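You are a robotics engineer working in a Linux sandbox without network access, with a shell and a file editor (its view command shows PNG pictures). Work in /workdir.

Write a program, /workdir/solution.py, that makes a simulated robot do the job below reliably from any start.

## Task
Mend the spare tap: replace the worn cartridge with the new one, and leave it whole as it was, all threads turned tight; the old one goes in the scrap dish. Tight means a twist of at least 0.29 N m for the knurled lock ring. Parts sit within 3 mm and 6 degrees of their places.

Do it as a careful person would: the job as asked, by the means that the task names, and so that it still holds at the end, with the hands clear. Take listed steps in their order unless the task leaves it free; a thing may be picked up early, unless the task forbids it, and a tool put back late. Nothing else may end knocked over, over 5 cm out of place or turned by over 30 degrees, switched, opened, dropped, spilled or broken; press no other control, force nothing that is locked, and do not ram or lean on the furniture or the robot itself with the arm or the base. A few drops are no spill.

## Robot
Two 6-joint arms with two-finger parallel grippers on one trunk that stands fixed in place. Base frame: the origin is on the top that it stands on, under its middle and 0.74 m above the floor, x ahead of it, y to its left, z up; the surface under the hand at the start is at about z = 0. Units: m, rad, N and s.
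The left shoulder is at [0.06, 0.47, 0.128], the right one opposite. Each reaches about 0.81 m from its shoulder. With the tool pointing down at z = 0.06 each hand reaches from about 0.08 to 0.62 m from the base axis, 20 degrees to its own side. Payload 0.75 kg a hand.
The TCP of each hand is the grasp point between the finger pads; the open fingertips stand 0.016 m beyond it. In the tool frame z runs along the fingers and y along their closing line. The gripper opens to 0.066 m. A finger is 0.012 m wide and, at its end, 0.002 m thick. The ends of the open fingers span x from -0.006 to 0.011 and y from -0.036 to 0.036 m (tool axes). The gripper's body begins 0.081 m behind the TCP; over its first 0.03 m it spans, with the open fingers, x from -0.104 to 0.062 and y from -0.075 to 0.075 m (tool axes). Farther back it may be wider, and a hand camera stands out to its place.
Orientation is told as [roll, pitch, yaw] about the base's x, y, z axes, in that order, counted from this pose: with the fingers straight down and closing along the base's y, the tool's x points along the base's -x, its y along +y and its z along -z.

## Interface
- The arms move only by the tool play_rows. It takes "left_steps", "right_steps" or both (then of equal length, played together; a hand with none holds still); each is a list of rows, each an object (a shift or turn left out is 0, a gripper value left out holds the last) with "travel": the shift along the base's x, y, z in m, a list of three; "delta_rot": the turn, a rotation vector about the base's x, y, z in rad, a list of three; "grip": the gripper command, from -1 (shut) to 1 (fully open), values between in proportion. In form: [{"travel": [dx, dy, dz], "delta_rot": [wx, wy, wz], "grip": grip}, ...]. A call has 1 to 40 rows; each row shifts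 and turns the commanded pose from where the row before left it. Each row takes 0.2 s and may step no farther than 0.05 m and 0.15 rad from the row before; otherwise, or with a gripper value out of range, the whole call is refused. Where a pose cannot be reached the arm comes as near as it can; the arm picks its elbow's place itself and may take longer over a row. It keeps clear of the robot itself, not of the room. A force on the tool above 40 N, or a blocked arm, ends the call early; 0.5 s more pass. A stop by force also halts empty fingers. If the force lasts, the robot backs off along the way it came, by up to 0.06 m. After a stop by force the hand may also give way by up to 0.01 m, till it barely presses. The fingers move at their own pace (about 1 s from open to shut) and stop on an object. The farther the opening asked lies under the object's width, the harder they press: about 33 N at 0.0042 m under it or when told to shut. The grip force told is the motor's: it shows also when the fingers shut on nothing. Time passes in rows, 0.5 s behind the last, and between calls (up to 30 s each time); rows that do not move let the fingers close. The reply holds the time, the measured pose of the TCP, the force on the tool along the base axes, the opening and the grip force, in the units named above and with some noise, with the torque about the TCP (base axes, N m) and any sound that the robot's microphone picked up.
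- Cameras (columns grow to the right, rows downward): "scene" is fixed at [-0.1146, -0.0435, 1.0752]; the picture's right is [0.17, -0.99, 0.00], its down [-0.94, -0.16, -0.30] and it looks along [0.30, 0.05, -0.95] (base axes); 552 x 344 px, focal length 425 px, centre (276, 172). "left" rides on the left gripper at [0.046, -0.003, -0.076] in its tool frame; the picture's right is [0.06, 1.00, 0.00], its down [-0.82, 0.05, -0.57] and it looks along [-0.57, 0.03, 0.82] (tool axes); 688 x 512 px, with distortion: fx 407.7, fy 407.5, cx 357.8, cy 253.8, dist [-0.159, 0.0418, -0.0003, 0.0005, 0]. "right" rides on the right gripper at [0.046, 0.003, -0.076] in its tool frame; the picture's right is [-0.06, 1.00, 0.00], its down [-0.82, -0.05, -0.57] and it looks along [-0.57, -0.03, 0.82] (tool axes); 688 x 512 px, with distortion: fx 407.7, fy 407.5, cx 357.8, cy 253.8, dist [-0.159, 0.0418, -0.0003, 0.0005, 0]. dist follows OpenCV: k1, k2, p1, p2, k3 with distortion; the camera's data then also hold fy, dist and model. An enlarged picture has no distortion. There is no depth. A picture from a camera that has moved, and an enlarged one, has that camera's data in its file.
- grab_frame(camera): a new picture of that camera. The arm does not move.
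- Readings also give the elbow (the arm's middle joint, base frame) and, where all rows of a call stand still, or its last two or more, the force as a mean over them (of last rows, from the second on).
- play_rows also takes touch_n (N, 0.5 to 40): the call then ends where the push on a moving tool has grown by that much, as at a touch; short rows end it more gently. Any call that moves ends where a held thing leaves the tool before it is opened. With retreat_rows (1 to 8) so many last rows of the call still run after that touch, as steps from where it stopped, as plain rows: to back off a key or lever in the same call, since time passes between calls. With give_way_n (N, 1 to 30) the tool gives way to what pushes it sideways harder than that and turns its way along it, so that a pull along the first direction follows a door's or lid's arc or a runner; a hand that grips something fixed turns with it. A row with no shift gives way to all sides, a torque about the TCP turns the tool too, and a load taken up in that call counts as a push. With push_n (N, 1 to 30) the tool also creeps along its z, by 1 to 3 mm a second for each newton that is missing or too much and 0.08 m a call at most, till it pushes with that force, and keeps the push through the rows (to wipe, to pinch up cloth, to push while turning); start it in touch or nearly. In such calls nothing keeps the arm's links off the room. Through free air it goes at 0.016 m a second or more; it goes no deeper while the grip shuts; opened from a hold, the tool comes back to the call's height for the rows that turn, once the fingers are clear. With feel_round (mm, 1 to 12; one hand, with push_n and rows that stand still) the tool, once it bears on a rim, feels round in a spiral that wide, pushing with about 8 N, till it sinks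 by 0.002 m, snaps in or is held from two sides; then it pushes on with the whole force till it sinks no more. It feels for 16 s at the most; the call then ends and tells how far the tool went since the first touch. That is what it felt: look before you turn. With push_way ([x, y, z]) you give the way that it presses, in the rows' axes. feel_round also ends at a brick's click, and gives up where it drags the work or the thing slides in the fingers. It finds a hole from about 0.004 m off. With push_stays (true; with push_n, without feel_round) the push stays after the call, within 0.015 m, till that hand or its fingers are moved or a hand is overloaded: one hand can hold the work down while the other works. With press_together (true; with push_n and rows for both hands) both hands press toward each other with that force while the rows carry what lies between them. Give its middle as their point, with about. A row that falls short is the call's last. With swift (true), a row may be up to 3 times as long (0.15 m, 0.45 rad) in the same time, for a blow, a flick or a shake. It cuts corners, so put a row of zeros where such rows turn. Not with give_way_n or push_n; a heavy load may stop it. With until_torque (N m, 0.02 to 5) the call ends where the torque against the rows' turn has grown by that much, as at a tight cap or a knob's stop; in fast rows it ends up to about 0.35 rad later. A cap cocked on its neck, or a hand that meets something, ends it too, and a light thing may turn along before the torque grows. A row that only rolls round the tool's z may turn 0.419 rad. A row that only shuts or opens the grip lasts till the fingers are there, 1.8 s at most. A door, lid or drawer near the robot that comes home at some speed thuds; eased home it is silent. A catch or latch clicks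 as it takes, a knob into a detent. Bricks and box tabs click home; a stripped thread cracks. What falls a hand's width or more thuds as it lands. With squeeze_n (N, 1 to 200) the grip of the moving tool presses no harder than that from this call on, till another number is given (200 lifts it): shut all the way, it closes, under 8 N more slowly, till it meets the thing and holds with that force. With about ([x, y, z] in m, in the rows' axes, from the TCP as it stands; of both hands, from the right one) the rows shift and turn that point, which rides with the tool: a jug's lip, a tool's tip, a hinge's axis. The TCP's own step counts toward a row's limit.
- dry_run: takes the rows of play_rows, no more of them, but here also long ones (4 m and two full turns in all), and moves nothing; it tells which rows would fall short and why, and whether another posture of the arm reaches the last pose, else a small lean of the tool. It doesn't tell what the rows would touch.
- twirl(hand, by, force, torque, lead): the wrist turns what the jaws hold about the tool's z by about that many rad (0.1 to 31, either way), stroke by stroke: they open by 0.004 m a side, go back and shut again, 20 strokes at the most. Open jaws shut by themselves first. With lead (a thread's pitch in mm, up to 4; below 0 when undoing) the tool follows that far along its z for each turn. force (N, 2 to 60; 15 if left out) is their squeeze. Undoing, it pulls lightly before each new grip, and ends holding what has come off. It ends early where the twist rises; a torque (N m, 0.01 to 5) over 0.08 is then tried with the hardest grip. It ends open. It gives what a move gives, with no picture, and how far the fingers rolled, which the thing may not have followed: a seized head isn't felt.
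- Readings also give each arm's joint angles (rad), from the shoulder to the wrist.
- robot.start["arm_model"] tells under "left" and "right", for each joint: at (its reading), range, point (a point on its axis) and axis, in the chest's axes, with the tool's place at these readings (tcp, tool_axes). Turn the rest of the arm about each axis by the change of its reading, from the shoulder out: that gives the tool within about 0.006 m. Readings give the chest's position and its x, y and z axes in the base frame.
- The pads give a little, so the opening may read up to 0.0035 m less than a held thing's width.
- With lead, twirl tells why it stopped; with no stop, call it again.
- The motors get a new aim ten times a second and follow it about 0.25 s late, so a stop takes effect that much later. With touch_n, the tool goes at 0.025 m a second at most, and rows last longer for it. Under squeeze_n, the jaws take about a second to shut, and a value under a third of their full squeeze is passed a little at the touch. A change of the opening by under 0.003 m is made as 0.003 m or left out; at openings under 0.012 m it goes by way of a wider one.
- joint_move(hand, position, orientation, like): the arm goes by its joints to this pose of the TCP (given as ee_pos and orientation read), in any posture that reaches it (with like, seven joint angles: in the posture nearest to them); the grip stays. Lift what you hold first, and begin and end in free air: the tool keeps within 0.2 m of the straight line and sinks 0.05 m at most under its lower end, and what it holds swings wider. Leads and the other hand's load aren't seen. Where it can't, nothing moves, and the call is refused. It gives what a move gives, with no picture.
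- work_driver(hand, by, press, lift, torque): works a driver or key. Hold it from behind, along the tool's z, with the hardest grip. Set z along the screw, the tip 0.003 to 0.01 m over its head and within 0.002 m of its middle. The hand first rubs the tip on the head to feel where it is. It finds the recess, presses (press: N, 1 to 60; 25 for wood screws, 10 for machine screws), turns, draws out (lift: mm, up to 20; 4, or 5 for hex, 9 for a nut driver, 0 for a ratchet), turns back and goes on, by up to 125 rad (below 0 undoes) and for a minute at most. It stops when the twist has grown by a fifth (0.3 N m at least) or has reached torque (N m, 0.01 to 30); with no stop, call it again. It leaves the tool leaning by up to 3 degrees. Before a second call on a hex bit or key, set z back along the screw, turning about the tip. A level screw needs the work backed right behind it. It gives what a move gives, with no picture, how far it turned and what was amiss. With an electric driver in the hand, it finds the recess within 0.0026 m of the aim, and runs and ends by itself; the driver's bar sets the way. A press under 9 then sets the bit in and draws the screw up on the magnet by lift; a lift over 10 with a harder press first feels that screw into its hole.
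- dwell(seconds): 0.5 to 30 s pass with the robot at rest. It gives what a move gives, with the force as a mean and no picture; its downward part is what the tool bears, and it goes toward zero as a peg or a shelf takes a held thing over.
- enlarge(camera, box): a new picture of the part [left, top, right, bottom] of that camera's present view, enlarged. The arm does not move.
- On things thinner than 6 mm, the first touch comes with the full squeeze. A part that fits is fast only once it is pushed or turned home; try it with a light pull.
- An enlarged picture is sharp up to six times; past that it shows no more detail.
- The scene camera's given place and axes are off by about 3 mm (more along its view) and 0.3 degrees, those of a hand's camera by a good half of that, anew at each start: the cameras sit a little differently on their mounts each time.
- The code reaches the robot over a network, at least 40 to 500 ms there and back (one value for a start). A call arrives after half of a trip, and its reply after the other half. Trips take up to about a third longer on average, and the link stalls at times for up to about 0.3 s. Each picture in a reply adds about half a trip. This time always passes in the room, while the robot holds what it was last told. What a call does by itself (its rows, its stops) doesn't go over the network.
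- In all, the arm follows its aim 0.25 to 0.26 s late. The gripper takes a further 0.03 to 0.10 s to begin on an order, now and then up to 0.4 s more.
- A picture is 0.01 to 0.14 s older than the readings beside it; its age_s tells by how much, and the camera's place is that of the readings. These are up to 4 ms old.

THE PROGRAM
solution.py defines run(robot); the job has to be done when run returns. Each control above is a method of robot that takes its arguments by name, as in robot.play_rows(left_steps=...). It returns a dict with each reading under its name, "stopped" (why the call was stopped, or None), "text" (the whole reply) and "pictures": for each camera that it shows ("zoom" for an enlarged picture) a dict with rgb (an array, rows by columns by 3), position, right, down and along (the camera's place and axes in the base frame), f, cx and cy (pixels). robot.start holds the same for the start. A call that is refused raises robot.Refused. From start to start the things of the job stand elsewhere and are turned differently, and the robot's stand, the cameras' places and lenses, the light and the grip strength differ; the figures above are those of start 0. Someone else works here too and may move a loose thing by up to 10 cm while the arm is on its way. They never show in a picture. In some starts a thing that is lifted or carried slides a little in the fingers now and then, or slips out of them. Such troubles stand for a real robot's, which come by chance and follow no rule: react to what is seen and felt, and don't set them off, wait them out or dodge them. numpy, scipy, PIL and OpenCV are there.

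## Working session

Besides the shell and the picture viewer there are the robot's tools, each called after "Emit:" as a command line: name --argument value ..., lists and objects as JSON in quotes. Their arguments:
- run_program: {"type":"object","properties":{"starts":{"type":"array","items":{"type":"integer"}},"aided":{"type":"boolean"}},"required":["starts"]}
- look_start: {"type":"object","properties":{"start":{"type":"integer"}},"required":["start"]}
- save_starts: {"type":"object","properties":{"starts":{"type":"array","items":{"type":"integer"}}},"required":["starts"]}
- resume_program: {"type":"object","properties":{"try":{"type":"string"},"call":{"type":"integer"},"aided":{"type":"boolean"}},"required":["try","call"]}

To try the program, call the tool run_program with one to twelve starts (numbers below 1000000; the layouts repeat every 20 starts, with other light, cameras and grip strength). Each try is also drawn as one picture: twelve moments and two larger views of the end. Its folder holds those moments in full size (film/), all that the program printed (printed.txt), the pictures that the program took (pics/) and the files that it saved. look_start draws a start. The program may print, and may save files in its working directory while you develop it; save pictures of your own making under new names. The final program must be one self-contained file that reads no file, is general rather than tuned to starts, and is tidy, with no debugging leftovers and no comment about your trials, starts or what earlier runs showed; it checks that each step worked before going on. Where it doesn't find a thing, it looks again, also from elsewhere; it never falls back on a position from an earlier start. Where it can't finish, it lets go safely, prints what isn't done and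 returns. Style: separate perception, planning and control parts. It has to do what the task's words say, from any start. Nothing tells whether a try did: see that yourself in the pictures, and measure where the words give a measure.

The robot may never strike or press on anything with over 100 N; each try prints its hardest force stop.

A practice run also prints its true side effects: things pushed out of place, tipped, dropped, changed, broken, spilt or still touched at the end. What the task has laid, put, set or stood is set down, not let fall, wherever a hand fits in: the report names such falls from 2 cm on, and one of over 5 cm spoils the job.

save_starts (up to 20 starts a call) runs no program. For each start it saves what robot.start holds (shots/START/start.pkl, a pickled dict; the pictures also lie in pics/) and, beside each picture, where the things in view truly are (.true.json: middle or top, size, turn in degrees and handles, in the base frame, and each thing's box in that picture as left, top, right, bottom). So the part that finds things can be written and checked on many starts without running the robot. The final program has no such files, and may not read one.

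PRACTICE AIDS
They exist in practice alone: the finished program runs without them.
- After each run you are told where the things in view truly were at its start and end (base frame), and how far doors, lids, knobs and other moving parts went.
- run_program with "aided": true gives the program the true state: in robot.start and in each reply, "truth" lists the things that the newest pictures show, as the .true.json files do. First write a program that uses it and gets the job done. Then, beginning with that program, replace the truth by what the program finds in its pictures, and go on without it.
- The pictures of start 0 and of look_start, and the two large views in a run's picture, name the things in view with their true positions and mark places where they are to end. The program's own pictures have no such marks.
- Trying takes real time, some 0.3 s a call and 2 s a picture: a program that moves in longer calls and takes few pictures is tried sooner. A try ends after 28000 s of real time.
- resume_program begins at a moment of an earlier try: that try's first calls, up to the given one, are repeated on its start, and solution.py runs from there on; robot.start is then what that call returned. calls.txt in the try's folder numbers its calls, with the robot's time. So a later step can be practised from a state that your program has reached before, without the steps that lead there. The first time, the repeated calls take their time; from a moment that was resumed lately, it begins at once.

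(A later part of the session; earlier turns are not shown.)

```bash
cd /workdir && cat src/50_job.py src/90_run.py
```

```text
# =============================================================================
# Control: handling the parts
# =============================================================================

class Worker:
    """Finds, takes, carries and fits parts, and keeps track of where they are."""

    def __init__(self, link, left, right):
        self.link, self.left, self.right = link, left, right
        self.places = {part: upright(part.seat * UP) for part in (*RESTS, WORN)}
        self.stand, self.picture = ORIGIN, None
        self.seats = {}      # each part's place in the stand's frame, as it was seen before it came off
        self.fast = set()    # the parts that were snapped home or turned tight
        self.mishaps = []    # the tool's poses at which something went wrong

    def other(self, hand):
        return self.right if hand is self.left else self.left

    def planner(self):
        fixtures = [(TAP_SHAPE, self.stand), (WALL_SHAPE, self.stand), *((PEG_SHAPE, upright(peg)) for peg in PEGS)]
        held = [hand.grip.part for hand in (self.left, self.right) if hand.grip]
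        lost = [part for part in (*RESTS, WORN, NEW) if part not in self.places and part not in held]
        return Planner(fixtures, self.places, lost, self.mishaps)

    # ---- looking

    def things(self, but=None):
        """The shapes and poses of what may hide something."""
        held = [(hand.grip.part, hand.pose @ hand.grip.hold) for hand in (self.left, self.right) if hand.grip]
        known = [(part.shape, pose) for part, pose in [*self.places.items(), *held] if part is not but]
        return [(TAP_SHAPE, self.stand)] + known

    def note(self, part, pose):
        self.places[part] = upright(pose.p, pose.yaw * bool(part.shape.period)) if stands(pose) else pose

    def look(self, hand):
        """A hand's picture; what sits on the tap follows the stand to where that is seen."""
        self.picture = hand.look(self.things())
        shift, self.stand = hand.calibration.stand @ self.stand.inverse(), hand.calibration.stand
        for part, place in self.places.items():
            if on_tap(place):
                self.note(part, shift @ place)
        return self.picture

    def watch(self, hand, but=None):
        """A hand's picture, in which it also looks whether the loose things around have been moved."""
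        picture = self.look(hand)
        for part, place in self.places.items():
            near = level_distance(place.p, hand.pose.p) < 2 * Planner.NUDGE
            if near and hand.fitted and not on_tap(hand.pose) and not on_tap(place) and part is not but:
                others = self.things(but=part)
                if find_near(picture, part.shape, place, others).share < 0.5:
                    moved = find_standing(picture, part.shape, place.p, Planner.NUDGE, others)
                    if moved.merit(0.8) > 0.65:
                        self.note(part, moved.pose)
        return picture

    def spot(self, part, picture):
        """Looks for a part where it should be, and else for it standing anywhere; tells whether it was found."""
        others, sighting = self.things(but=part), Sighting()
        if part in self.places:
            sighting = find_near(picture, part.shape, self.places.pop(part), others)
        if sighting.share < 0.6:
            elsewhere = find_standing(picture, part.shape, picture.pose.apply(150 * MM * UP), 200 * MM, others)
            if elsewhere.merit(0.7) >= max(0.6, sighting.share + 0.08):
                sighting = elsewhere
            elif sighting.share < 0.42:
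                return False
        self.note(part, sighting.pose)
        return True

    def search(self, hand, part):
        """Looks for a lost part from one place after another, till the pictures agree on where and how it lies."""
        pictures, poses, sighting = [], [], Sighting()
        nearest_first = sorted(lookouts(hand), key=lambda pose: np.linalg.norm(pose.p - hand.pose.p))
        for looker, pose in [*((hand, pose) for pose in nearest_first),
                             *((self.other(hand), pose) for pose in lookouts(self.other(hand)))]:
            if sighting.merit(1.7) >= 0.62 and ground_under(sighting.pose.p) > 0:
                break    # off the board, the leaflet's edges may pass for a part till all the pictures are in
            if looker.can_be_at(pose):
                self.travel(looker, pose, opening=None if looker.grip else FULL_OPENING)
                picture = self.look(looker)
                if looker.fitted:
                    pictures.append(picture)
                    sighting = find_fallen(pictures, part.shape, poses, self.stand.apply(part.seat * UP), self.things())
        if sighting.merit(1.7) < 0.5:
            raise Failure(f"the {part} is not to be found")
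        self.note(part, sighting.pose)

    def hand_for(self, part):
        """The hand that holds a part or can take it."""
        usual = self.right if part in (WORN, NEW) else self.left
        hands = usual, self.other(usual)
        if not any(hand.grip for hand in hands):
            if part not in self.places:
                self.search(usual, part)
            hands = (hand for hand in hands if self.planner().best_grip(hand, part, self.places[part]))
            return next(hands, usual)
        return next(hand for hand in hands if hand.grip)

    def approach(self, hand, part):
        """Brings the open hand over a part and looks at it; gives the grip to take it with, if there is one."""
        def hover_for(grip):
            place = self.places[part]
            return self.planner().way_out(grip.tool_for(place) if grip else tool_pose(place.p, hand.facing))[-1]

        def distance(pose):
            return hand.pose.distance_to(pose, 30 * MM, 0.2)

        for _ in range(6):
            grip = self.planner().best_grip(hand, part, self.places[part])
            hover, opening = hover_for(grip), (grip or part).opening
            if max(distance(hover), abs(hand.arm.opening - opening)) > 5 * MM:
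                self.travel(hand, hover, opening=opening)
            if not self.spot(part, self.watch(hand, but=part)):
                raise Setback(f"the {part} is not where it should be")
            planner = self.planner()
            allowed = not grip or planner.allows(hand, grip, self.places[part], planner.relief(but=part))
            if allowed and distance(hover_for(grip)) < 6 * MM:
                return grip
        raise Setback(f"the {part} does not stay where it is seen")

    def update_hold(self, hand, picture):
        part, hold = hand.grip.part, hand.grip.hold
        sighting = find_held(picture, part.shape, hand.pose, hold, self.things(but=part))
        if sighting.share >= 0.5:
            slide = hold.twist_to(hand.pose.inverse() @ sighting.pose)
            within_noise = np.linalg.norm(slide[:3]) < 2.5 * MM and np.linalg.norm(slide[3:5]) < 3 * DEG
            hand.grip = replace(hand.grip, hold=hold.moved(slide * (0.5 if within_noise else 1.0)))

    # ---- moving

    @staticmethod
    def check_width(hand, part):
        if abs(hand.arm.opening - (hand.grip or part).width) > 4 * MM:
            hand.grip = None
            raise Setback(f"the {part} is not in the fingers")

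    def travel(self, hand, goal, **options):
        """Goes through the free air to goal, when the other hand has made way."""
        other = self.other(hand)
        if abs(other.pose.p[1]) < 260 * MM:
            other.move(*self.planner().route(other, lookouts(other)[0]))
        hand.move(*self.planner().route(hand, goal), **options)
        if hand.grip:
            self.check_width(hand, hand.grip.part)

    def rise(self, hand, start=None, **options):
        """Goes into the free air from where it is or should be: up with a part, else back along the fingers."""
        planner, start = self.planner(), start or hand.pose
        way = [planner.above(start, hand.grip)] if hand.grip else planner.way_out(start)
        hand.move(next(filter(hand.can_be_at, reversed(way)), way[-1]), speed=10 * MM, **options)
        hand.arm.regain_aim()

    def back_off(self, hand):
        with contextlib.suppress(Setback):
            if hand.grip:
                self.check_width(hand, hand.grip.part)
        with contextlib.suppress(Setback):
            self.rise(hand, opening=None if hand.grip else min(hand.arm.opening + 18 * MM, FULL_OPENING), free=False)

    @staticmethod
    def come_down(hand, grasp, opening):
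        """Puts the open fingers round a part."""
        def left():
            return (grasp.p - hand.pose.p) @ grasp.R[:, 2]

        hand.settle(grasp.shifted(-left() * grasp.R[:, 2]), within=2 * MM)
        hand.move(grasp, speed=8 * MM, opening=opening)
        if left() > 3 * MM:
            hand.move(grasp, speed=4 * MM, free=False)
        if left() > 3 * MM:
            raise Setback("the fingers do not get round the part")
        hand.settle(grasp)

    def pull(self, hand, forces):
        """Pulls straight up, harder and harder; tells whether the hand came up."""
        start = hand.pose
        for force in forces:
            hand.move(start.shifted(4 * MM * UP), speed=4 * MM, free=False, push=force * UP)
            if hand.pose.p[2] > start.p[2] + 2.5 * MM:
                return True
        return False

    def pick(self, hand, grip):
        part, place = grip.part, self.places[grip.part]
        grasp = grip.tool_for(place)
        self.fast.discard(part)
        if on_tap(place):
            self.seats.setdefault(part, hand.calibration.stand.inverse() @ place)
        if on_tap(place) and part is LOCK and place.p[2] < LOCK.seat + THREAD_LENGTH + 3 * MM:
            self.unscrew(hand)
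            grasp = tool_pose(np.r_[place.p[:2], hand.pose.p[2]], hand.pose.yaw)
        else:
            self.come_down(hand, grasp, grip.opening)
            hand.arm.shut(part.squeeze)
        hold = hand.pose.inverse() @ self.places[part]
        hand.grip = replace(grip, hold=hold.shifted((grip.hold.p - hold.p) * [0, 1, 0]), doubt=0.0)
        self.check_width(hand, part)
        del self.places[part]
        if on_tap(place) and not self.pull(hand, (0, 6, 11, 16, 21)):
            self.places[part], hand.grip = place, None
            raise Setback(f"the {part} does not come off")
        self.rise(hand, grasp, free=False)
        self.check_width(hand, part)

    def put(self, hand, wanted):
        """Sets the carried part down in the pose that wanted gives, or else where it can be taken better."""
        part = hand.grip.part
        for attempt in range(6):
            planner = self.planner()
            target = planner.placing(hand, wanted())
            release = hand.grip.tool_for(target)
            hover = planner.above(release, hand.grip)
            if attempt and hand.pose.distance_to(hover, 50 * MM, 0.3) < 5 * MM:
                break
            self.travel(hand, hover)
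            self.update_hold(hand, self.watch(hand))
        else:
            raise Setback(f"the {part} does not lie still in the fingers")
        in_tap, guided = on_tap(target), on_tap(target) or on_peg(target)
        entry = release.shifted((part.entry - target.p[2] if in_tap else 12 * MM) * UP)
        hand.settle(hover, within=2 * MM)
        hand.move(entry, speed=8 * MM)
        self.check_width(hand, part)
        hand.settle(entry, within=0.7 * MM if in_tap else 1.2 * MM)
        self.link.sounds = ""
        left = hand.lower(release.shifted(-MM * UP), mm(1.5, 3) if guided else ())
        self.check_width(hand, part)
        if left > (7 if guided else 15) * MM:
            raise Setback(f"the {part} does not go down")
        if in_tap and part is not LOCK:
            hand.move(release.shifted(-MM * UP), free=False, push=-5 * UP)
        self.listen(part)
        self.note(part, target if stands(target) else settled(part.shape, target))
        opening, hand.grip = hand.grip.opening, None
        self.rise(hand, opening=opening)
        if not stands(self.places[part]):
            del self.places[part]

    def transfer(self, hand, part, wanted, arrived):
        """Tells whether a part is seen to have arrived; if not, it is taken toward its wanted pose."""
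        if not hand.grip:
            grip = self.approach(hand, part)
            if arrived(self.places[part]):
                return True
            if not grip:
                raise Failure(f"the {part} lies where the fingers cannot get at it")
            self.pick(hand, grip)
        self.put(hand, wanted)
        return False

    # ---- fastening

    def unscrew(self, hand):
        """Undoes the lock ring stroke by stroke, and ends holding it."""
        start = tool_pose(self.places[LOCK].p + LOCK.hold * UP, STROKE_FROM)
        gap = max(self.places[LOCK].p[2] - LOCK.seat - 1.5 * MM, 0)
        hand.move(start.raised_to(hand.pose.p[2]))
        self.come_down(hand, start, LOCK.opening)
        for _ in range(10):
            hand.arm.shut(LOCK.squeeze)
            self.check_width(hand, LOCK)
            turned = self.run_up(hand)
            self.check_width(hand, LOCK)
            gap += STROKE / (2 * np.pi) * THREAD_PITCH
            if (gap > THREAD_LENGTH or not turned) and self.pull(hand, (0, 5, 10)):
                self.places[LOCK] = upright(hand.pose.p - LOCK.hold * UP)
                return
            if not turned:
                raise Setback("the lock ring does not turn")
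            hand.arm.roll(-STROKE, opening=LOCK.opening)
            hand.settle(start.raised_to(LOCK.seat + LOCK.hold + min(gap, THREAD_LENGTH)))
        raise Failure("the lock ring does not come off its thread")

    @staticmethod
    def run_up(hand):
        """One stroke up the thread, which begins slowly; tells whether the ring yielded."""
        hand.arm.roll(STROKE / 5, SLOW_ROLL)
        if hand.arm.stopped or hand.arm.twist < -SEATED:
            return False
        hand.arm.roll(STROKE * 4 / 5, until_torque=TIGHT)
        return not hand.arm.stopped

    def screw(self, hand):
        """Turns the lock ring down its thread till it seats, and tightens it."""
        seated = tool_pose(self.places[LOCK].p, STROKE_FROM + STROKE).raised_to(LOCK.seat + LOCK.hold)
        gap = np.clip(self.places[LOCK].p[2] - LOCK.seat, 0, THREAD_LENGTH)
        hand.move(seated.raised_to(hand.pose.p[2]))
        self.come_down(hand, seated.shifted(gap * UP), LOCK.opening)
        for _ in range(8):
            hand.arm.shut(LOCK.squeeze)
            self.check_width(hand, LOCK)
            if self.run_down(hand):
                self.tighten(hand)
                break
            gap = max(gap - STROKE / (2 * np.pi) * THREAD_PITCH, 0)
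            hand.arm.roll(STROKE, opening=LOCK.opening)
            hand.settle(seated.shifted(gap * UP))
        self.places[LOCK] = upright(seated.p + (gap - LOCK.hold) * UP)
        self.rise(hand, opening=LOCK.opening)

    @staticmethod
    def run_down(hand):
        """One stroke down the thread, in pieces; tells whether it met the seat."""
        for piece, share in enumerate((0.04, 0.24, 0.24, 0.24, 0.24)):
            hand.arm.roll(-STROKE * share, SLOW_ROLL, **{"until_torque": SEATED} if piece else {})
            if hand.arm.stopped or hand.arm.twist > SEATED:
                return True
        return False

    def tighten(self, hand):
        """Turns on by small steps; the fingers may slide over the knurl before they bite."""
        twists = []
        for _ in range(24):
            hand.arm.roll(-1.5 * DEG)
            twists.append(hand.arm.twist)
            if twists[-1] >= TIGHT + 0.08 or (len(twists) >= 4 and max(twists[-3:]) < FREE):
                break
        if max(twists[-12:]) >= TIGHT and twists[-1] >= FREE:
            print(f"The lock ring is tight: the wrist read {max(twists[-12:]):.2f} N m.")
            self.fast.add(LOCK)

    def snap(self, hand, part):
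        """Presses on a part's top with the fingertips till it is heard to snap home."""
        place = self.places[part]
        top = part.seat + SNAPS[part][1] + FINGER_REACH
        touch = tool_pose(np.r_[place.p[:2], top], hand.pose.yaw)
        hand.move(touch.shifted(6 * MM * UP), speed=8 * MM, opening=SNAPS[part][0])
        hand.settle(touch.shifted(6 * MM * UP))
        for force in (16, 21, 26):
            hand.move(touch, speed=4 * MM, free=False, push=-force * UP)
            if self.listen(part):
                break
        hand.move(touch.shifted(6 * MM * UP), speed=4 * MM, free=False)
        self.rise(hand)

    def listen(self, part):
        """Notes and tells whether a part has snapped home since the sounds were cleared."""
        if "snap" in self.link.sounds:
            self.fast.add(part)
        return part in self.fast


# =============================================================================
# The job
# =============================================================================

class Job(Worker):
    """The steps of the repair. Each tells whether it is seen to be done, and else works toward that."""

    def get_ready(self, hand, *parts):
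        """Calibrates a hand from the end of the board inward, and finds parts on the way."""
        for pose in lookouts(hand)[:2]:
            self.travel(hand, pose)
            picture = self.look(hand)
            for part in parts:
                if part not in self.places:
                    self.spot(part, picture)
        for part in parts:
            if part not in self.places:
                self.search(hand, part)
        return hand.fitted

    def take_off(self, part):
        hand = self.hand_for(part)
        rest = upright(RESTS[part] if hand is self.left else SPARE_SPOTS[0] * [1, -1, 1])
        return self.transfer(hand, part, lambda: rest, lambda place: stands(place) and abs(place.p[1]) > 135 * MM)

    def scrap(self, part):
        def in_dish():
            if DISH in self.places and level_distance(hand.pose.p, self.places[DISH].p) < 35 * MM:
                self.spot(DISH, self.picture)
            if DISH not in self.places:
                self.search(hand, DISH)
            self.places[DISH] = self.places[DISH].raised_to(ground_under(self.places[DISH].p))
            return upright(self.places[DISH].p + DISH_FLOOR * UP)

        def arrived(place):
            return level_distance(place.apply(part.shape.middle), in_dish().p) < 28 * MM

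        hand = self.hand_for(part)
        return self.transfer(hand, part, in_dish, arrived)

    def fit(self, part):
        def seat(above):
            seen = self.seats[WORN if part is NEW else part]
            keyed = seen.yaw - wrap(seen.yaw, np.pi / 2)    # the lugs and the square stem allow only quarter turns
            return hand.calibration.stand @ upright(np.r_[seen.p[:2], part.seat + above], keyed)

        hand = self.hand_for(part)
        loose = THREAD_LENGTH if part is LOCK and part not in self.fast else 0.0
        if not self.transfer(hand, part, lambda: seat(loose), lambda place: is_at(part, place, seat(0), loose)):
            return False
        if part in self.fast or part not in (LOCK, *SNAPS):
            return True
        if part is LOCK:
            self.screw(hand)
        else:
            self.snap(hand, part)
        return False

    def withdraw(self):
        """Sets down what a hand may still hold, and takes both hands away."""
        for hand in sorted((self.left, self.right), key=lambda hand: not hand.grip):
            if hand.grip:
                self.put(hand, lambda: upright(SPARE_SPOTS[0] * [1, hand.sign, 1]))
            self.travel(hand, lookouts(hand)[0], opening=FULL_OPENING)
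        return True

    def steps(self):
        """What is to be done, each with its method and that method's arguments."""
        return [("find the new cartridge and the dish", self.get_ready, self.right, NEW, DISH),
                ("find the tap", self.get_ready, self.left),
                *((f"take off the {part}", self.take_off, part) for part in RESTS),
                ("put the worn cartridge in the scrap dish", self.scrap, WORN),
                ("fit the new cartridge", self.fit, NEW),
                *((f"put back the {part}", self.fit, part) for part in reversed(RESTS)),
                ("take the hands away", self.withdraw)]

    def do(self, step, *arguments):
        self.mishaps = []
        for _ in range(12):
            try:
                if step(*arguments):
                    return
            except Setback as setback:
                print(f"Trying again: {setback}.")
                hand = self.left if self.link.side == "left" else self.right
                self.mishaps.append(hand.pose)
                self.back_off(hand)
        raise Failure("it went wrong again and again")


def find_hands(link):
    """Finds the bench with the scene camera, if need be with the arms out of its way."""
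    arms = Arm(link, "left"), Arm(link, "right")
    bench = find_bench(Picture(link.state["pictures"]["scene"]))
    for x, y in ((0.3, 0.4), (0.2, 0.3)):
        if bench is None:
            for arm, sign in zip(arms, (1, -1)):
                arm.jump(tool_pose((x, sign * y, 0.3), -sign * np.pi / 2))
        for camera in ("scene", "right", "left"):
            bench = bench or find_bench(link.picture(camera))
    if bench is None:
        raise Failure("the tap's board is not to be seen")
    hands = [Hand(arm, bench) for arm in arms]
    for hand in hands:
        ready = bench @ lookouts(hand)[0].raised_to(0.24)
        hand.arm.jump(tool_pose(ready.p, ready.yaw))
    return hands


def run(robot):
    link, job, left_to_do = Link(robot), None, ["find the tap's board", "all of the repair"]
    try:
        job = Job(link, *find_hands(link))
        left_to_do = [name for name, *_ in job.steps()]
        for _, *step in job.steps():
            job.do(*step)
            left_to_do.pop(0)
        print("The tap is mended and the worn cartridge is in the scrap dish.")
    except (Failure, Setback) as reason:
        print(f"Stopped, because {reason}. Not done: {'; '.join(left_to_do)}.")
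        if job:
            with contextlib.suppress(Failure):
                job.do(job.withdraw)
```

```bash
cd /workdir && cat dev/lib.py dev/cases.py dev/f1.py dev/f4.py dev/harness.py dev/stress.py; ls dev
```

```text
import glob,json,pickle,os,sys,time
for _f in sorted(glob.glob('/workdir/'+os.environ.get('SRC','src')+'/[0-8]*.py')): exec(compile(open(_f).read(),_f,'exec'))
np.set_printoptions(precision=2,suppress=True,linewidth=200)
def loadpic(f):
    d=json.load(open(f[:-3]+'json')); d['rgb']=cv2.imread(f)[...,::-1]; return Picture(d)
def bgr(p): return np.ascontiguousarray(np.clip(p.rgb,0,255).astype(np.uint8)[...,::-1])
def draw(im,uv,col=(0,255,0),r=1):
    for u in np.reshape(uv,(-1,2)):
        if np.isfinite(u).all() and abs(u).max()<4000: cv2.circle(im,(int(u[0]*8+.5),int(u[1]*8+.5)),int(r*8),col,-1,cv2.LINE_AA,3)
def sheet(ims,cols,f='/workdir/pics/z1.png',scale=1):
    ims=[cv2.resize(i,None,fx=scale,fy=scale,interpolation=cv2.INTER_AREA if scale<1 else cv2.INTER_CUBIC) for i in ims]
    H=max(i.shape[0] for i in ims);W=max(i.shape[1] for i in ims)
    ims=[np.pad(i,((0,H-i.shape[0]),(0,W-i.shape[1]),(0,0))) for i in ims]
    while len(ims)%cols: ims.append(ims[0]*0)
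    cv2.imwrite(f,np.vstack([np.hstack(ims[i:i+cols]) for i in range(0,len(ims),cols)]))
def loadk(f):
    rgb,p,R,foc,c,d,m,t=pickle.load(open(f,'rb'));pic=Picture.__new__(Picture)
    pic.rgb=rgb.astype(np.float32);pic.size=np.array(rgb.shape[1::-1]);pic.pose=Pose(p,R);pic.focal=foc;pic.centre=c;pic.dist=d;pic.mask=m;pic.truth=t;pic.kept={};return pic
def rawpic(f):
    d=json.load(open(f[:-3]+'json')); d['rgb']=np.ascontiguousarray(cv2.imread(f)[...,::-1]); return d
class Replay:
    """feeds back the recorded replies"""
    class Refused(Exception): pass
    def __init__(s,run):
        s.dir=d=sorted(glob.glob('/workdir/runs/'+run+'*'))[0]; s.log=pickle.load(open(d+'/log.pkl','rb')); s.i=0
        if os.path.exists(d+'/start.pkl'): s.start=pickle.load(open(d+'/start.pkl','rb'))
        else: s.start=pickle.load(open('/workdir/shots/%d/start.pkl'%(int(d.split('start')[-1])%20),'rb'))
        s.start['pictures']={c:rawpic(d+f'/pics/000_{c}.png') for c in ('scene','left','right')}
        s.files=[f for f in sorted(glob.glob(d+'/pics/*.png')) if not os.path.basename(f).startswith('000')]; s.k=0
    def __getattr__(s,name):
        def g(**kw):
            n,nm,k0,rep=s.log[s.i]; s.i+=1
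            if nm!=name: raise SystemExit(f'replay diverged at {n}: {nm} vs {name}')
            rep=dict(rep)
            if name in('grab_frame','enlarge'):
                c,=rep['pictures']; rep['pictures']={c:dict(rep['pictures'][c],rgb=rawpic(s.files[s.k])['rgb'])}; s.k+=1
            return rep
        return g
exec(open('/workdir/dev/lib.py').read())
PARTS={p.name:p for p in (HANDLE,DOME,LIMIT,LOCK,WASHER,WORN,NEW,DISH)}
def unflat(a):
    if isinstance(a,tuple) and len(a) and isinstance(a[0],str): return Pose(a[1],a[2]) if a[0]=='pose' else TAP_SHAPE if a[1]=='tap' else PARTS[a[1]].shape
    if isinstance(a,list):
        return tuple(unflat(x) for x in a) if len(a)==2 and isinstance(a[0],tuple) and a[0][0]=='shape' else [unflat(x) for x in a]
    return a
def truth_pose(name,t,origin):
    if t is None: return None
    c=np.array(t['centre'])-origin; yaw=np.radians(t['yaw']+90)
    if name=='handle': return upright([c[0]+0.033*np.cos(yaw),c[1]+0.033*np.sin(yaw),c[2]-0.0158],yaw)
    return upright([c[0],c[1],c[2]-t['size'][2]/2],yaw)
def load_cases(pat):
    for d in sorted(glob.glob('/workdir/runs/'+pat+'*')):
        if not os.path.exists(d+'/cases.pkl'): continue
        log=pickle.load(open(d+'/log.pkl','rb')); grabs=[n for n,name,*_ in log if name=='grab_frame']
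        files=[f for f in sorted(glob.glob(d+'/pics/*.png')) if not os.path.basename(f).startswith('000')]
        files=files[len(files)-len(grabs):]
        for c in pickle.load(open(d+'/cases.pkl','rb')):
            if c['n'] not in grabs: continue
            c['file']=files[grabs.index(c['n'])]; c['run']=os.path.basename(d); yield c
def case_pic(c):
    p=loadpic(c['file']); m,opening,side=c['mount']
    if m is not None: p.mask=finger_mask(p.at(unflat(m)),opening)
    return p.at(Pose(*c['cam']))
def overlay(p,shape,pose,others=[],size=130,zoom=3):
    im=bgr(p); u=p.project(pose.apply(shape.points.mean(0))); x0,y0=np.clip(u-size,0,p.size-2*size).astype(int)
    im=cv2.resize(im[y0:y0+2*size,x0:x0+2*size],None,fx=zoom,fy=zoom,interpolation=cv2.INTER_CUBIC)
    e=shape.seen(p,pose,others).placed(pose); px,nr=p.normals(e.points,e.tangents,e.outward); off,st=find_edges(p.rgb,px,nr,2)
    ok=(st>10)&(abs(off)<1)
    draw(im,(px[ok]-[x0,y0]+.5)*zoom-.5,(0,255,0)); draw(im,(px[~ok]-[x0,y0]+.5)*zoom-.5,(255,0,255)); return im
exec(open('/workdir/dev/cases.py').read())
print(PROPPED) if 'PROPPED' in globals() else 0
for pat in sys.argv[1:]:
    pics=[];poses=[];last=None
    for c in load_cases(pat):
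        if c['kind']!='find_fallen': pics=[];poses=[]; continue
        if c['run']!=last: pics=[];poses=[]; last=c['run']
        a=unflat(c['args']); shape=PARTS[c['part']].shape; pics.append(case_pic(c)); t0=time.time()
        if len(pics)>6: continue
        s=find_fallen(pics,shape,poses,a[0],a[1]); t=c['truth']
        mid=s.pose.apply(shape.middle)*1000 if s.pose is not None else None
        print(c['run'],c['n'],c['part'],f"old {c['share']:.2f} new {s.share:.2f} views {s.views:.1f} mid",mid,'tilt %.0f'%np.degrees(s.pose.tilt) if mid is not None else '', 'TRUE',((np.array(t['centre'])-c['origin'])*1000,t['tilt']) if t else None,f'{time.time()-t0:.0f}s',flush=True)
exec(open('/workdir/dev/cases.py').read())
ims=[]
for a in sys.argv[1:]:
    run,ns=a.split(':'); ns=list(map(int,ns.split(',')))
    for c in load_cases(run):
        if c['n'] in ns and c['truth'] and c['part']==os.environ.get('PART','cover dome'):
            ns.remove(c['n']); p=case_pic(c); u=p.project(np.array(c['truth']['centre'])-c['origin']); S=int(os.environ.get('S',110))
            x0,y0=np.clip(u-S,0,p.size-2*S).astype(int); im=cv2.resize(bgr(p)[y0:y0+2*S,x0:x0+2*S],(300,300),interpolation=cv2.INTER_CUBIC)
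            cv2.putText(im,f"{run[-3:]}:{c['n']} t{c['truth']['tilt']}",(3,14),0,0.5,(0,255,0),1); ims.append(im)
sheet(ims,4)
# ---- development only
import pickle, os, time
np.set_printoptions(precision=1,suppress=True,linewidth=200)
TN={'handle':'tap handle','cover dome':'cover dome','heat limit ring':'heat limit ring','lock ring':'knurled lock ring','thrust ring':'thrust ring','worn cartridge':'worn cartridge','new cartridge':'new cartridge','scrap dish':'scrap dish'}
S6=np.r_[[1000]*3,[57.3]*3]
class Spy:
    def __init__(s,robot,n0=0):
        s.robot=robot; s.start=robot.start; s.log=[]; s.n=n0; s.truth={}; s.fresh=set(); s.t=0
        s.take(robot.start)
    def take(s,r):
        if r.get('pictures'): s.fresh=set()
        for t in r.get('truth',[]):
            if 'size' in t and 'centre' in t:
                o=s.truth.get(t['name']); s.truth[t['name']]=t; s.fresh.add(t['name'])
                if o and t['name'] in('tap stand','tap parts board','scrap dish','tap leaflet','washing basket') and (np.linalg.norm(np.subtract(o['centre'],t['centre']))>0.0015 or o['yaw']!=t['yaw']): print('  MOVED',s.n,t['name'],np.subtract(t['centre'],o['centre'])*1000,t['yaw']-o['yaw'])
    def __getattr__(s,name):
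        f=getattr(s.robot,name)
        if name=='Refused': return f
        def g(**kw):
            r=f(**kw); s.n+=1; s.t=r.get('t',s.t)
            d={k:v for k,v in r.items() if k!='pictures'}
            d['pictures']={c:{k:v for k,v in p.items() if k!='rgb'} for c,p in r.get('pictures',{}).items()}
            s.log.append((s.n,name,kw,d)); s.take(r)
            if r.get('stopped'): print('  !',s.n,r['stopped'][:150])
            if r.get('heard'): print('  ~',s.n,r['heard'])
            for k in r:
                if 'short' in k or 'reach' in k or 'leant' in k: print('  SHORT',s.n,k,str(r[k])[:200])
            return r
        return g
def P(pose): return f"{pose.p*1000} yaw {np.degrees(pose.yaw):.1f} tilt {np.degrees(pose.R[:2,2])}"
def show(h,tag=''):
    a=h.arm; print('   ',SPY.n,tag,P(h.pose),'F',np.round(a.reading('wrist_force')),'T',a.twist,'w %.1f'%(a.opening*1000),a.reading('finger_force'))
def truth_of(part):
    t=SPY.truth.get(TN[part.name])
    if t is None or t['name'] not in SPY.fresh: return None,0
    c=np.array(t['centre'])-TRUE0; yaw=np.radians(t['yaw']+90)
    if part is HANDLE: return upright([c[0]+0.033*np.cos(yaw),c[1]+0.033*np.sin(yaw),c[2]-0.0158],yaw),t['tilt']
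    return upright([c[0],c[1],c[2]-t['size'][2]/2],yaw),t['tilt']
def versus(part,pose):
    t,tilt=truth_of(part)
    if t is None: return ''
    if pose is None: return f'TRUE {P(t)[:-12]} tilt {tilt}'
    d=t.twist_to(pose)*S6
    return f"err {d[:3]}"+(f" {np.degrees(wrap(pose.yaw-t.yaw,part.shape.period)):.1f}" if part.shape.period else f" (yaw {np.degrees(t.yaw):.0f})")+(f' truetilt {tilt}' if tilt>1 else '')
def around(owner,name):
    def deco(fn):
        if owner is None: old=globals()[name]; globals()[name]=lambda *a,**k: fn(old,*a,**k)
        else: old=getattr(owner,name); setattr(owner,name,lambda *a,**k: fn(old,*a,**k))
    return deco
BYSHAPE={p.shape:p for p in (HANDLE,DOME,LIMIT,LOCK,WASHER,WORN,NEW,DISH)}
LAST={}
@around(None,'fit_camera')
def _(f,*a):
    r=f(*a); LAST['fit']=r; return r
@around(Hand,'look')
def _(f,h,things):
    pre=h.pose; pic=f(h,things); r=LAST['fit']; d=pre.twist_to(h.pose)*S6; LAST['pic']=pic; LAST['mount']=(flat(h.mount),h.arm.opening,h.arm.side)
    print(f"  look {SPY.n} {h.arm.side[0]} at {np.round(h.pose.p*1000).astype(int)} {'' if h.fitted else 'NOFIT '}{r.inliers} {r.share:.2f} inn {d[:3]} st {h.calibration.state[18:]*[1000,1000,57]}"+('' if h.mount else ' NOMOUNT')); return pic
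def _finder(name):
    @around(None,name)
    def _(f,picture,shape,*a):
        t0=time.process_time(); s=f(picture,shape,*a); p=BYSHAPE[shape]; extra=''
        if name=='find_held' and s.pose is not None: extra=f" slide {a[1].twist_to(a[0].inverse()@s.pose)*S6}"
        import sys as _s; w=_s._getframe(2).f_code.co_name=='watch'
        if not(w and s.merit(0.8)<0.4): print(f"    {'W' if w else ''}{name[5:]} {p} {s.share:.2f} {s.views*100:.0f} {'' if s.pose is None else s.pose.p*1000} {versus(p,s.pose)}{extra}"+(f' {time.process_time()-t0:.0f}s' if time.process_time()-t0>1 else '')); LAST['s']=s
        if HOOK: HOOK(name,picture,shape,a,s)
        if name=='find_fallen': picture=picture[-1]; a=a[1:]
        CASES.append(dict(n=SPY.n,kind=name,part=p.name,cam=(picture.pose.p,picture.pose.R),mount=LAST.get('mount'),args=flat(a),found=flat(s.pose),share=s.share,views=s.views,truth=SPY.truth.get(TN[p.name]) if TN[p.name] in SPY.fresh else None,origin=TRUE0))
        return s
HOOK=None; CASES=[]
def flat(a):
    if isinstance(a,Pose): return ('pose',a.p,a.R)
    if isinstance(a,Shape): return ('shape',BYSHAPE[a].name if a in BYSHAPE else 'tap')
    if isinstance(a,(list,tuple)): return [flat(x) for x in a]
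    return a
for _n in ('find_near','find_standing','find_held','find_fallen'): _finder(_n)
@around(Hand,'lower')
def _(f,h,goal,*a):
    n=SPY.n; r=f(h,goal,*a); print(f"    lower {r<0.003} calls {n}-{SPY.n} miss {goal.twist_to(h.pose)*S6} F {np.round(h.arm.reading('wrist_force'))}"); return r
@around(Worker,'pull')
def _(f,w,h,forces):
    n=SPY.n; r=f(w,h,forces); print(f"    pull {r} x{SPY.n-n} w {h.arm.opening*1000:.1f} grip {h.arm.reading('finger_force')}"); return r
@around(Arm,'roll')
def _(f,a,angle,*b,**k):
    q=a.q[5]; f(a,angle,*b,**k)
    if k.get('opening') is None: print(f" [{SPY.n}: {np.degrees(a.q[5]-q):.0f} T{a.twist} w{a.opening*1000:.1f}]",end='')
    else: print()
@around(Arm,'follow')
def _(f,a,path,**k):
    f(a,path,**k)
    if k.get('push') is not None and k['push'][2]<-10: print(f"    push {SPY.n} {k['push'][2]} F {np.round(a.reading('wrist_force'))} miss {(a.pose.p-a.chain.forward(path[-1])[0].p)*1000}")
def TP(t):
    d=-t.R[2]; return f"{np.round(t.p*1000).astype(int)} yaw {np.degrees(t.yaw):.0f} pitch {np.degrees(np.arctan2(d[0],d[2])):.0f} roll {np.degrees(np.arcsin(d[1])):.0f}"
@around(Worker,'pick')
def _(f,w,h,g):
    print(f"  {'ODD' if g.cost>=USUAL else ''}pick {SPY.n} {h.arm.side[0]} {g.part} w{g.width*1000:.0f} cost {g.cost:.0f} {TP(g.tool_for(w.places[g.part]))}"); f(w,h,g)
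@around(Planner,'placing')
def _(f,pl,h,wanted):
    t0=time.process_time(); r=f(pl,h,wanted); odd=np.linalg.norm(r.p-wanted.p)>1e-6
    print(f"  {'ODD' if odd else ''}placing {SPY.n} {TP(h.grip.tool_for(r))} tilt {np.degrees(r.tilt):.0f} {time.process_time()-t0:.1f}s"); return r
class _Pk(pickle.Pickler):
    def persistent_id(s,o):
        if isinstance(o,Spy): return 'spy'
        if isinstance(o,Part): return 'p:'+o.name
        if isinstance(o,type) and globals().get(o.__name__) is o and o.__module__==Pose.__module__: return 'c:'+o.__name__
class _Un(pickle.Unpickler):
    def persistent_load(s,i): return SPY if i=='spy' else globals()[i[2:]] if i[0]=='c' else {p.name:p for p in BYSHAPE.values()}[i[2:]]
def checkpoint(obj,name):
    obj.link.state['pictures']={}; obj=copy.copy(obj); obj.picture=None
    with open(f'cp_{name}.pkl','wb') as f: _Pk(f).dump((SPY.n,obj,TRUE0,SPY.truth))
def restore(path):
    global TRUE0
    SPY.n,obj,TRUE0,SPY.truth=_Un(open(path,'rb')).load()
    return obj
def do_steps(job,first=0,last=99):
    for i,(name,*step) in enumerate(job.steps()):
        if first<=i<last:
            if SAVE: checkpoint(job,i)
            print(f'== {i} {name} (call {SPY.n}, t {SPY.t:.0f})'); job.do(*step)
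    print(f'== DONE (call {SPY.n}, t {SPY.t:.0f})')
    for k in TN.values():
        t=SPY.truth.get(k)
        if t: print('   end',k,(np.array(t['centre'])-TRUE0)*1000,t['yaw'],t['tilt'],np.array(t['foot_top_z'])*1000)
SAVE=True
def begin(robot):
    global SPY,TRUE0
    SPY=Spy(robot); TRUE0=np.zeros(3)
    if 'cover dome' in SPY.truth: TRUE0=np.array(SPY.truth['cover dome']['centre'])*[1,1,0]
    elif 'tap handle' in SPY.truth: TRUE0=np.array(SPY.truth['tap handle']['centre'])*[1,1,0]+[0.033,0,0]
    return SPY
def run(robot):
    import sys,traceback; sys.stdout=open('notes.txt','w',buffering=1)
    begin(robot); pickle.dump({k:v for k,v in robot.start.items() if k!='pictures'},open('start.pkl','wb'))
    try: main(SPY)
    except Exception: print(traceback.format_exc())
    finally: pickle.dump(SPY.log,open('log.pkl','wb')); pickle.dump(CASES,open('cases.pkl','wb'))
DROPS=set(); RNG=None; STEP=[0]
@around(Worker,'travel')
def _(f,w,h,goal,**o):
    if not(h.grip and STEP[0] in DROPS and level_distance(h.pose.p,goal.p)>0.1): return f(w,h,goal,**o)
    DROPS.discard(STEP[0]); k=int(RNG.integers(3,13)); old=h.arm.play; part=h.grip.part
    def play(rows,**o):
        rows=[dict(r) for r in rows[:k+2]]; rows[min(k,len(rows)-2)]['grip']=min(1,(part.width+0.016)/0.033-1); old(rows,**o)
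        h.arm.stopped=h.arm.adrift=True; h.arm.aim=h.arm.chain.forward(h.arm.q+h.arm.lead(h.arm.q,0))[0]
        print('DROP',part,'row',k,'call',SPY.n,'at',np.round(h.pose.p*1000))
    h.arm.play=play
    try: f(w,h,goal,**o)
    finally: del h.arm.play
@around(Job,'do')
def _(f,j,*a):
    f(j,*a); STEP[0]+=1
def main(robot):
    global RNG
    RNG=np.random.default_rng(int(abs(robot.start['pictures']['scene']['rgb'].astype(int)).sum()))
    DROPS.update(RNG.choice(np.arange(2,14),3,replace=False).tolist()); print('DROP steps',sorted(DROPS))
    link=Link(robot); job=Job(link,*find_hands(link)); do_steps(job)
_h.py
_res.py
an1.py
an2.py
an3.py
b1.py
b2.py
ba.pkl
ba.py
ba2.pkl
ba2.py
ba3.py
ba4.py
base0.py
c1.py
c10.py
c11.py
c12.py
c2.py
c3.py
c4.py
c5.py
c6.py
c7.py
c8.py
c9.py
cases.py
d411.py
dims.py
drop.py
e1.py
e10.py
e11.py
e12.py
e13.py
e14.py
e15.py
e16.py
e17.py
e18.py
e2.py
e20.py
e21.py
e3.py
e4.py
e5.py
e6.py
e7.py
e8.py
e9.py
ed.py
ex.py
f1.py
f2.py
f3.py
f4.py
fing.py
fr.py
full.py
full2.py
g1.py
harness.py
inner.py
kin.py
lg.py
lib.py
lint.py
mk.sh
prof.py
res.sh
rp.py
s1.py
s2.py
s3.py
s4.py
s5.py
s6.py
show.py
sim.py
sm.py
stress.py
t1.py
t2.py
t3.py
t4.py
t5.py
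t6.py
t7.py
t8.py
top.py
topple.py
tri.py
ts.py
v.py
v2.py
v3.py
views.py
vis0.py
```

```bash
cd /workdir && ls runs/049_start621 | head -30; cat runs/049_start621/printed.txt | head -60; cat runs/049_start622/printed.txt | head -40
```

```text
calls.txt
cases.pkl
cp_0.pkl
cp_1.pkl
cp_10.pkl
cp_11.pkl
cp_12.pkl
cp_2.pkl
cp_3.pkl
cp_4.pkl
cp_5.pkl
cp_6.pkl
cp_7.pkl
cp_8.pkl
cp_9.pkl
film
film.png
log.pkl
notes.txt
pics
printed.txt
solution.py
start.pkl
```

```bash
cd /workdir && for r in 621 622; do echo == $r; grep -n "DROP" runs/049_start$r/notes.txt; awk '/DROP cover/{f=1} f{print; n++} n>26{exit}' runs/049_start$r/notes.txt | cut -c1-170; done
```

```text
== 621
1:DROP steps [3, 9, 10]
33:DROP cover dome row 3 call 33 at [ -7.  47. 218.]
160:DROP thrust ring row 3 call 191 at [ 23. 160. 137.]
201:DROP lock ring row 5 call 241 at [-19. 116. 169.]
DROP cover dome row 3 call 33 at [ -7.  47. 218.]
Trying again: the left hand was stopped on its way.
  look 37 l at [  0 109 215] 194 0.86 inn [ 0.2  0.2 -0.2] st [-0.2 -0.3  0. ]
    fallen cover dome 0.72 76 [-199.6  116.7   39. ] err [-0.6 -0.3 39. ] (yaw -37) truetilt 180 4s
  look 39 l at [-50 170 200] 193 0.89 inn [ 0.5  0.4 -0.1] st [-0.2 -0.4  0. ]
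    fallen cover dome 0.71 144 [-200.2  116.7   38. ] err [-1.2 -0.3 38. ] (yaw -37) truetilt 180 7s
  look 41 l at [  1 220 210] 214 0.87 inn [ 0.  -0.  -0.3] st [-0.1 -0.5  0. ]
    fallen cover dome 0.65 177 [-200.4  116.5   37.5] err [-1.4 -0.5 37.5] (yaw -37) truetilt 180 13s
  look 43 l at [-30 270 170] 193 0.96 inn [ 0.5  0.4 -0.2] st [-0.1 -0.6  0. ]
    fallen cover dome 0.65 177 [-200.4  116.5   37.5] err [-1.4 -0.5 37.5] (yaw -37) truetilt 180 18s
  look 45 l at [ 19 325 189] 231 0.97 inn [-0.1 -0.4 -0.1] st [ 0.1 -0.9  0. ]
    fallen cover dome 0.65 177 [-200.4  116.5   37.5] err [-1.4 -0.5 37.5] (yaw -37) truetilt 180 25s
  look 47 l at [111 399 169] 159 0.99 inn [ 0.2  0.  -0.5] st [-0. -1.  0.]
    fallen cover dome 0.65 177 [-200.4  116.5   37.5] err [-1.4 -0.5 37.5] (yaw -37) truetilt 180 38s
  look 49 r at [  20 -325  190] 215 0.95 inn [ 0.2 -0.2 -0.3] st [-0.   1.5 -0. ]
    fallen cover dome 0.68 217 [-200.4  116.4   37.4] err [-1.4 -0.6 37.4] (yaw -37) truetilt 180 43s
  look 51 r at [   0 -219  210] 236 0.98 inn [0.1 0.1 0.2] st [ 0.   1.2 -0. ]
    fallen cover dome 0.66 225 [-200.5  116.4   37.2] err [-1.5 -0.6 37.2] (yaw -37) truetilt 180 56s
  look 53 r at [   1 -110  214] 210 0.99 inn [ 0.7  0.1 -0.2] st [-0.1  0.7 -0. ]
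    fallen cover dome 0.66 225 [-200.5  116.4   37.2] err [-1.5 -0.6 37.2] (yaw -37) truetilt 180 74s
  look 55 r at [ -49 -170  199] 211 1.00 inn [-0.2 -0.2  0. ] st [-0.1  0.8 -0. ]
    fallen cover dome 0.69 276 [-200.1  116.7   38. ] err [-1.1 -0.3 38. ] (yaw -37) truetilt 180 97s
  look 57 r at [ -31 -270  171] 185 0.94 inn [-0.6 -0.4 -0.1] st [-0.1  0.9 -0. ]
    fallen cover dome 0.69 342 [-197.7  114.4    0.1] err [ 1.3 -2.6  0.1] (yaw -37) truetilt 180 107s
  look 59 r at [ 111 -400  169] 149 0.99 inn [ 1.  -0.3 -0.3] st [-0.1  1.1  0. ]
    fallen cover dome 0.69 342 [-197.7  114.4    0.1] err [ 1.3 -2.6  0.1] (yaw -37) truetilt 180 134s
  look 61 l at [-170  141   71] NOFIT 23 1.00 inn [0. 0. 0.] st [-0. -1.  0.]
== 622
1:DROP steps [2, 12, 13]
17:DROP handle row 12 call 18 at [-15. 161.  91.]
171:DROP cover dome row 9 call 260 at [ -2.  23. 218.]
DROP cover dome row 9 call 260 at [ -2.  23. 218.]
Trying again: the left hand was stopped on its way.
  look 264 l at [  0 111 215] 186 0.86 inn [ 0.  -0.2 -0.3] st [ 0.  -0.1 -0.1]
    fallen cover dome 0.63 64 [-92.7 127.4  53.4] err [-4.7 -6.6 34.4] (yaw -41) truetilt 153 5s
  look 266 l at [-50 170 201] 192 0.92 inn [-0.5  0.2  0.1] st [-0.1 -0.2 -0.1]
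    fallen cover dome 0.44 158 [-91.3 129.1  52.1] err [-3.3 -4.9 33.1] (yaw -41) truetilt 153 7s
  look 268 l at [  0 221 211] 230 0.93 inn [0.3 0.3 0.1] st [ 0.1 -0.4 -0. ]
    fallen cover dome 0.40 204 [-91.5 129.3  51.4] err [-3.5 -4.7 32.4] (yaw -41) truetilt 153 16s
  look 270 l at [-30 269 170] 181 0.91 inn [-0.1  0.3 -0.3] st [ 0.1 -0.6 -0. ]
    fallen cover dome 0.57 317 [-86.1 140.6  21.4] err [1.9 6.6 2.4] (yaw -41) truetilt 153 21s
  look 272 l at [ 21 325 189] 221 0.94 inn [ 0.4 -0.3 -0. ] st [ 0.2 -1.  -0. ]
    fallen cover dome 0.59 384 [-86.3 140.7  20.5] err [1.7 6.7 1.5] (yaw -41) truetilt 153 29s
  look 274 l at [112 400 169] 151 0.93 inn [ 0.4 -0.2 -0.2] st [ 0.2 -1.1 -0. ]
    fallen cover dome 0.59 384 [-86.3 140.7  20.5] err [1.7 6.7 1.5] (yaw -41) truetilt 153 40s
  look 276 r at [  20 -325  190] 204 0.89 inn [ 0.4 -0.2 -0. ] st [-0.   1.3 -0. ]
    fallen cover dome 0.56 470 [-86.1 140.7  21.3] err [1.9 6.7 2.3] (yaw -41) truetilt 153 48s
  look 278 r at [   0 -221  209] 227 0.94 inn [-0.4  0.2  0.4] st [-0.1  1.1 -0.1]
    fallen cover dome 0.58 571 [-85.5 140.9  23.2] err [2.5 6.9 4.2] (yaw -41) truetilt 153 55s
  look 280 r at [   1 -110  215] 204 0.94 inn [ 0.   0.2 -0.3] st [-0.1  0.7 -0.1]
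    fallen cover dome 0.57 676 [-85.2 141.8  23.4] err [2.8 7.8 4.4] (yaw -41) truetilt 153 66s
  look 282 r at [ -49 -170  200] 193 0.93 inn [-0.2  0.2  0.2] st [-0.2  0.9 -0.1]
    fallen cover dome 0.56 774 [-83.6 143.8  23. ] err [4.4 9.8 4. ] (yaw -41) truetilt 153 82s
  look 284 r at [ -31 -268  169] 172 0.91 inn [-0.2 -0.6 -0.3] st [-0.2  1.  -0.1]
    fallen cover dome 0.57 856 [-83.6 143.9  23. ] err [4.4 9.9 4. ] (yaw -41) truetilt 153 97s
  look 286 r at [ 110 -399  169] 140 0.94 inn [ 0.5 -0.1 -0.5] st [-0.1  1.4 -0.1]
    fallen cover dome 0.58 855 [-83.7 143.9  23. ] err [4.3 9.9 4. ] (yaw -41) truetilt 153 107s
  look 288 l at [-93 133  98] 78 0.89 inn [-0.8 -1.6  0. ] st [ 0.3 -0.8 -0. ]
```

```bash
cd /workdir && OMP_NUM_THREADS=1 S=80 python3 dev/f4.py 049_start621:37,39,41,57,61,63 049_start622:264,266,268,270,288,290 >/dev/null; echo ok
```

```text
ok
```

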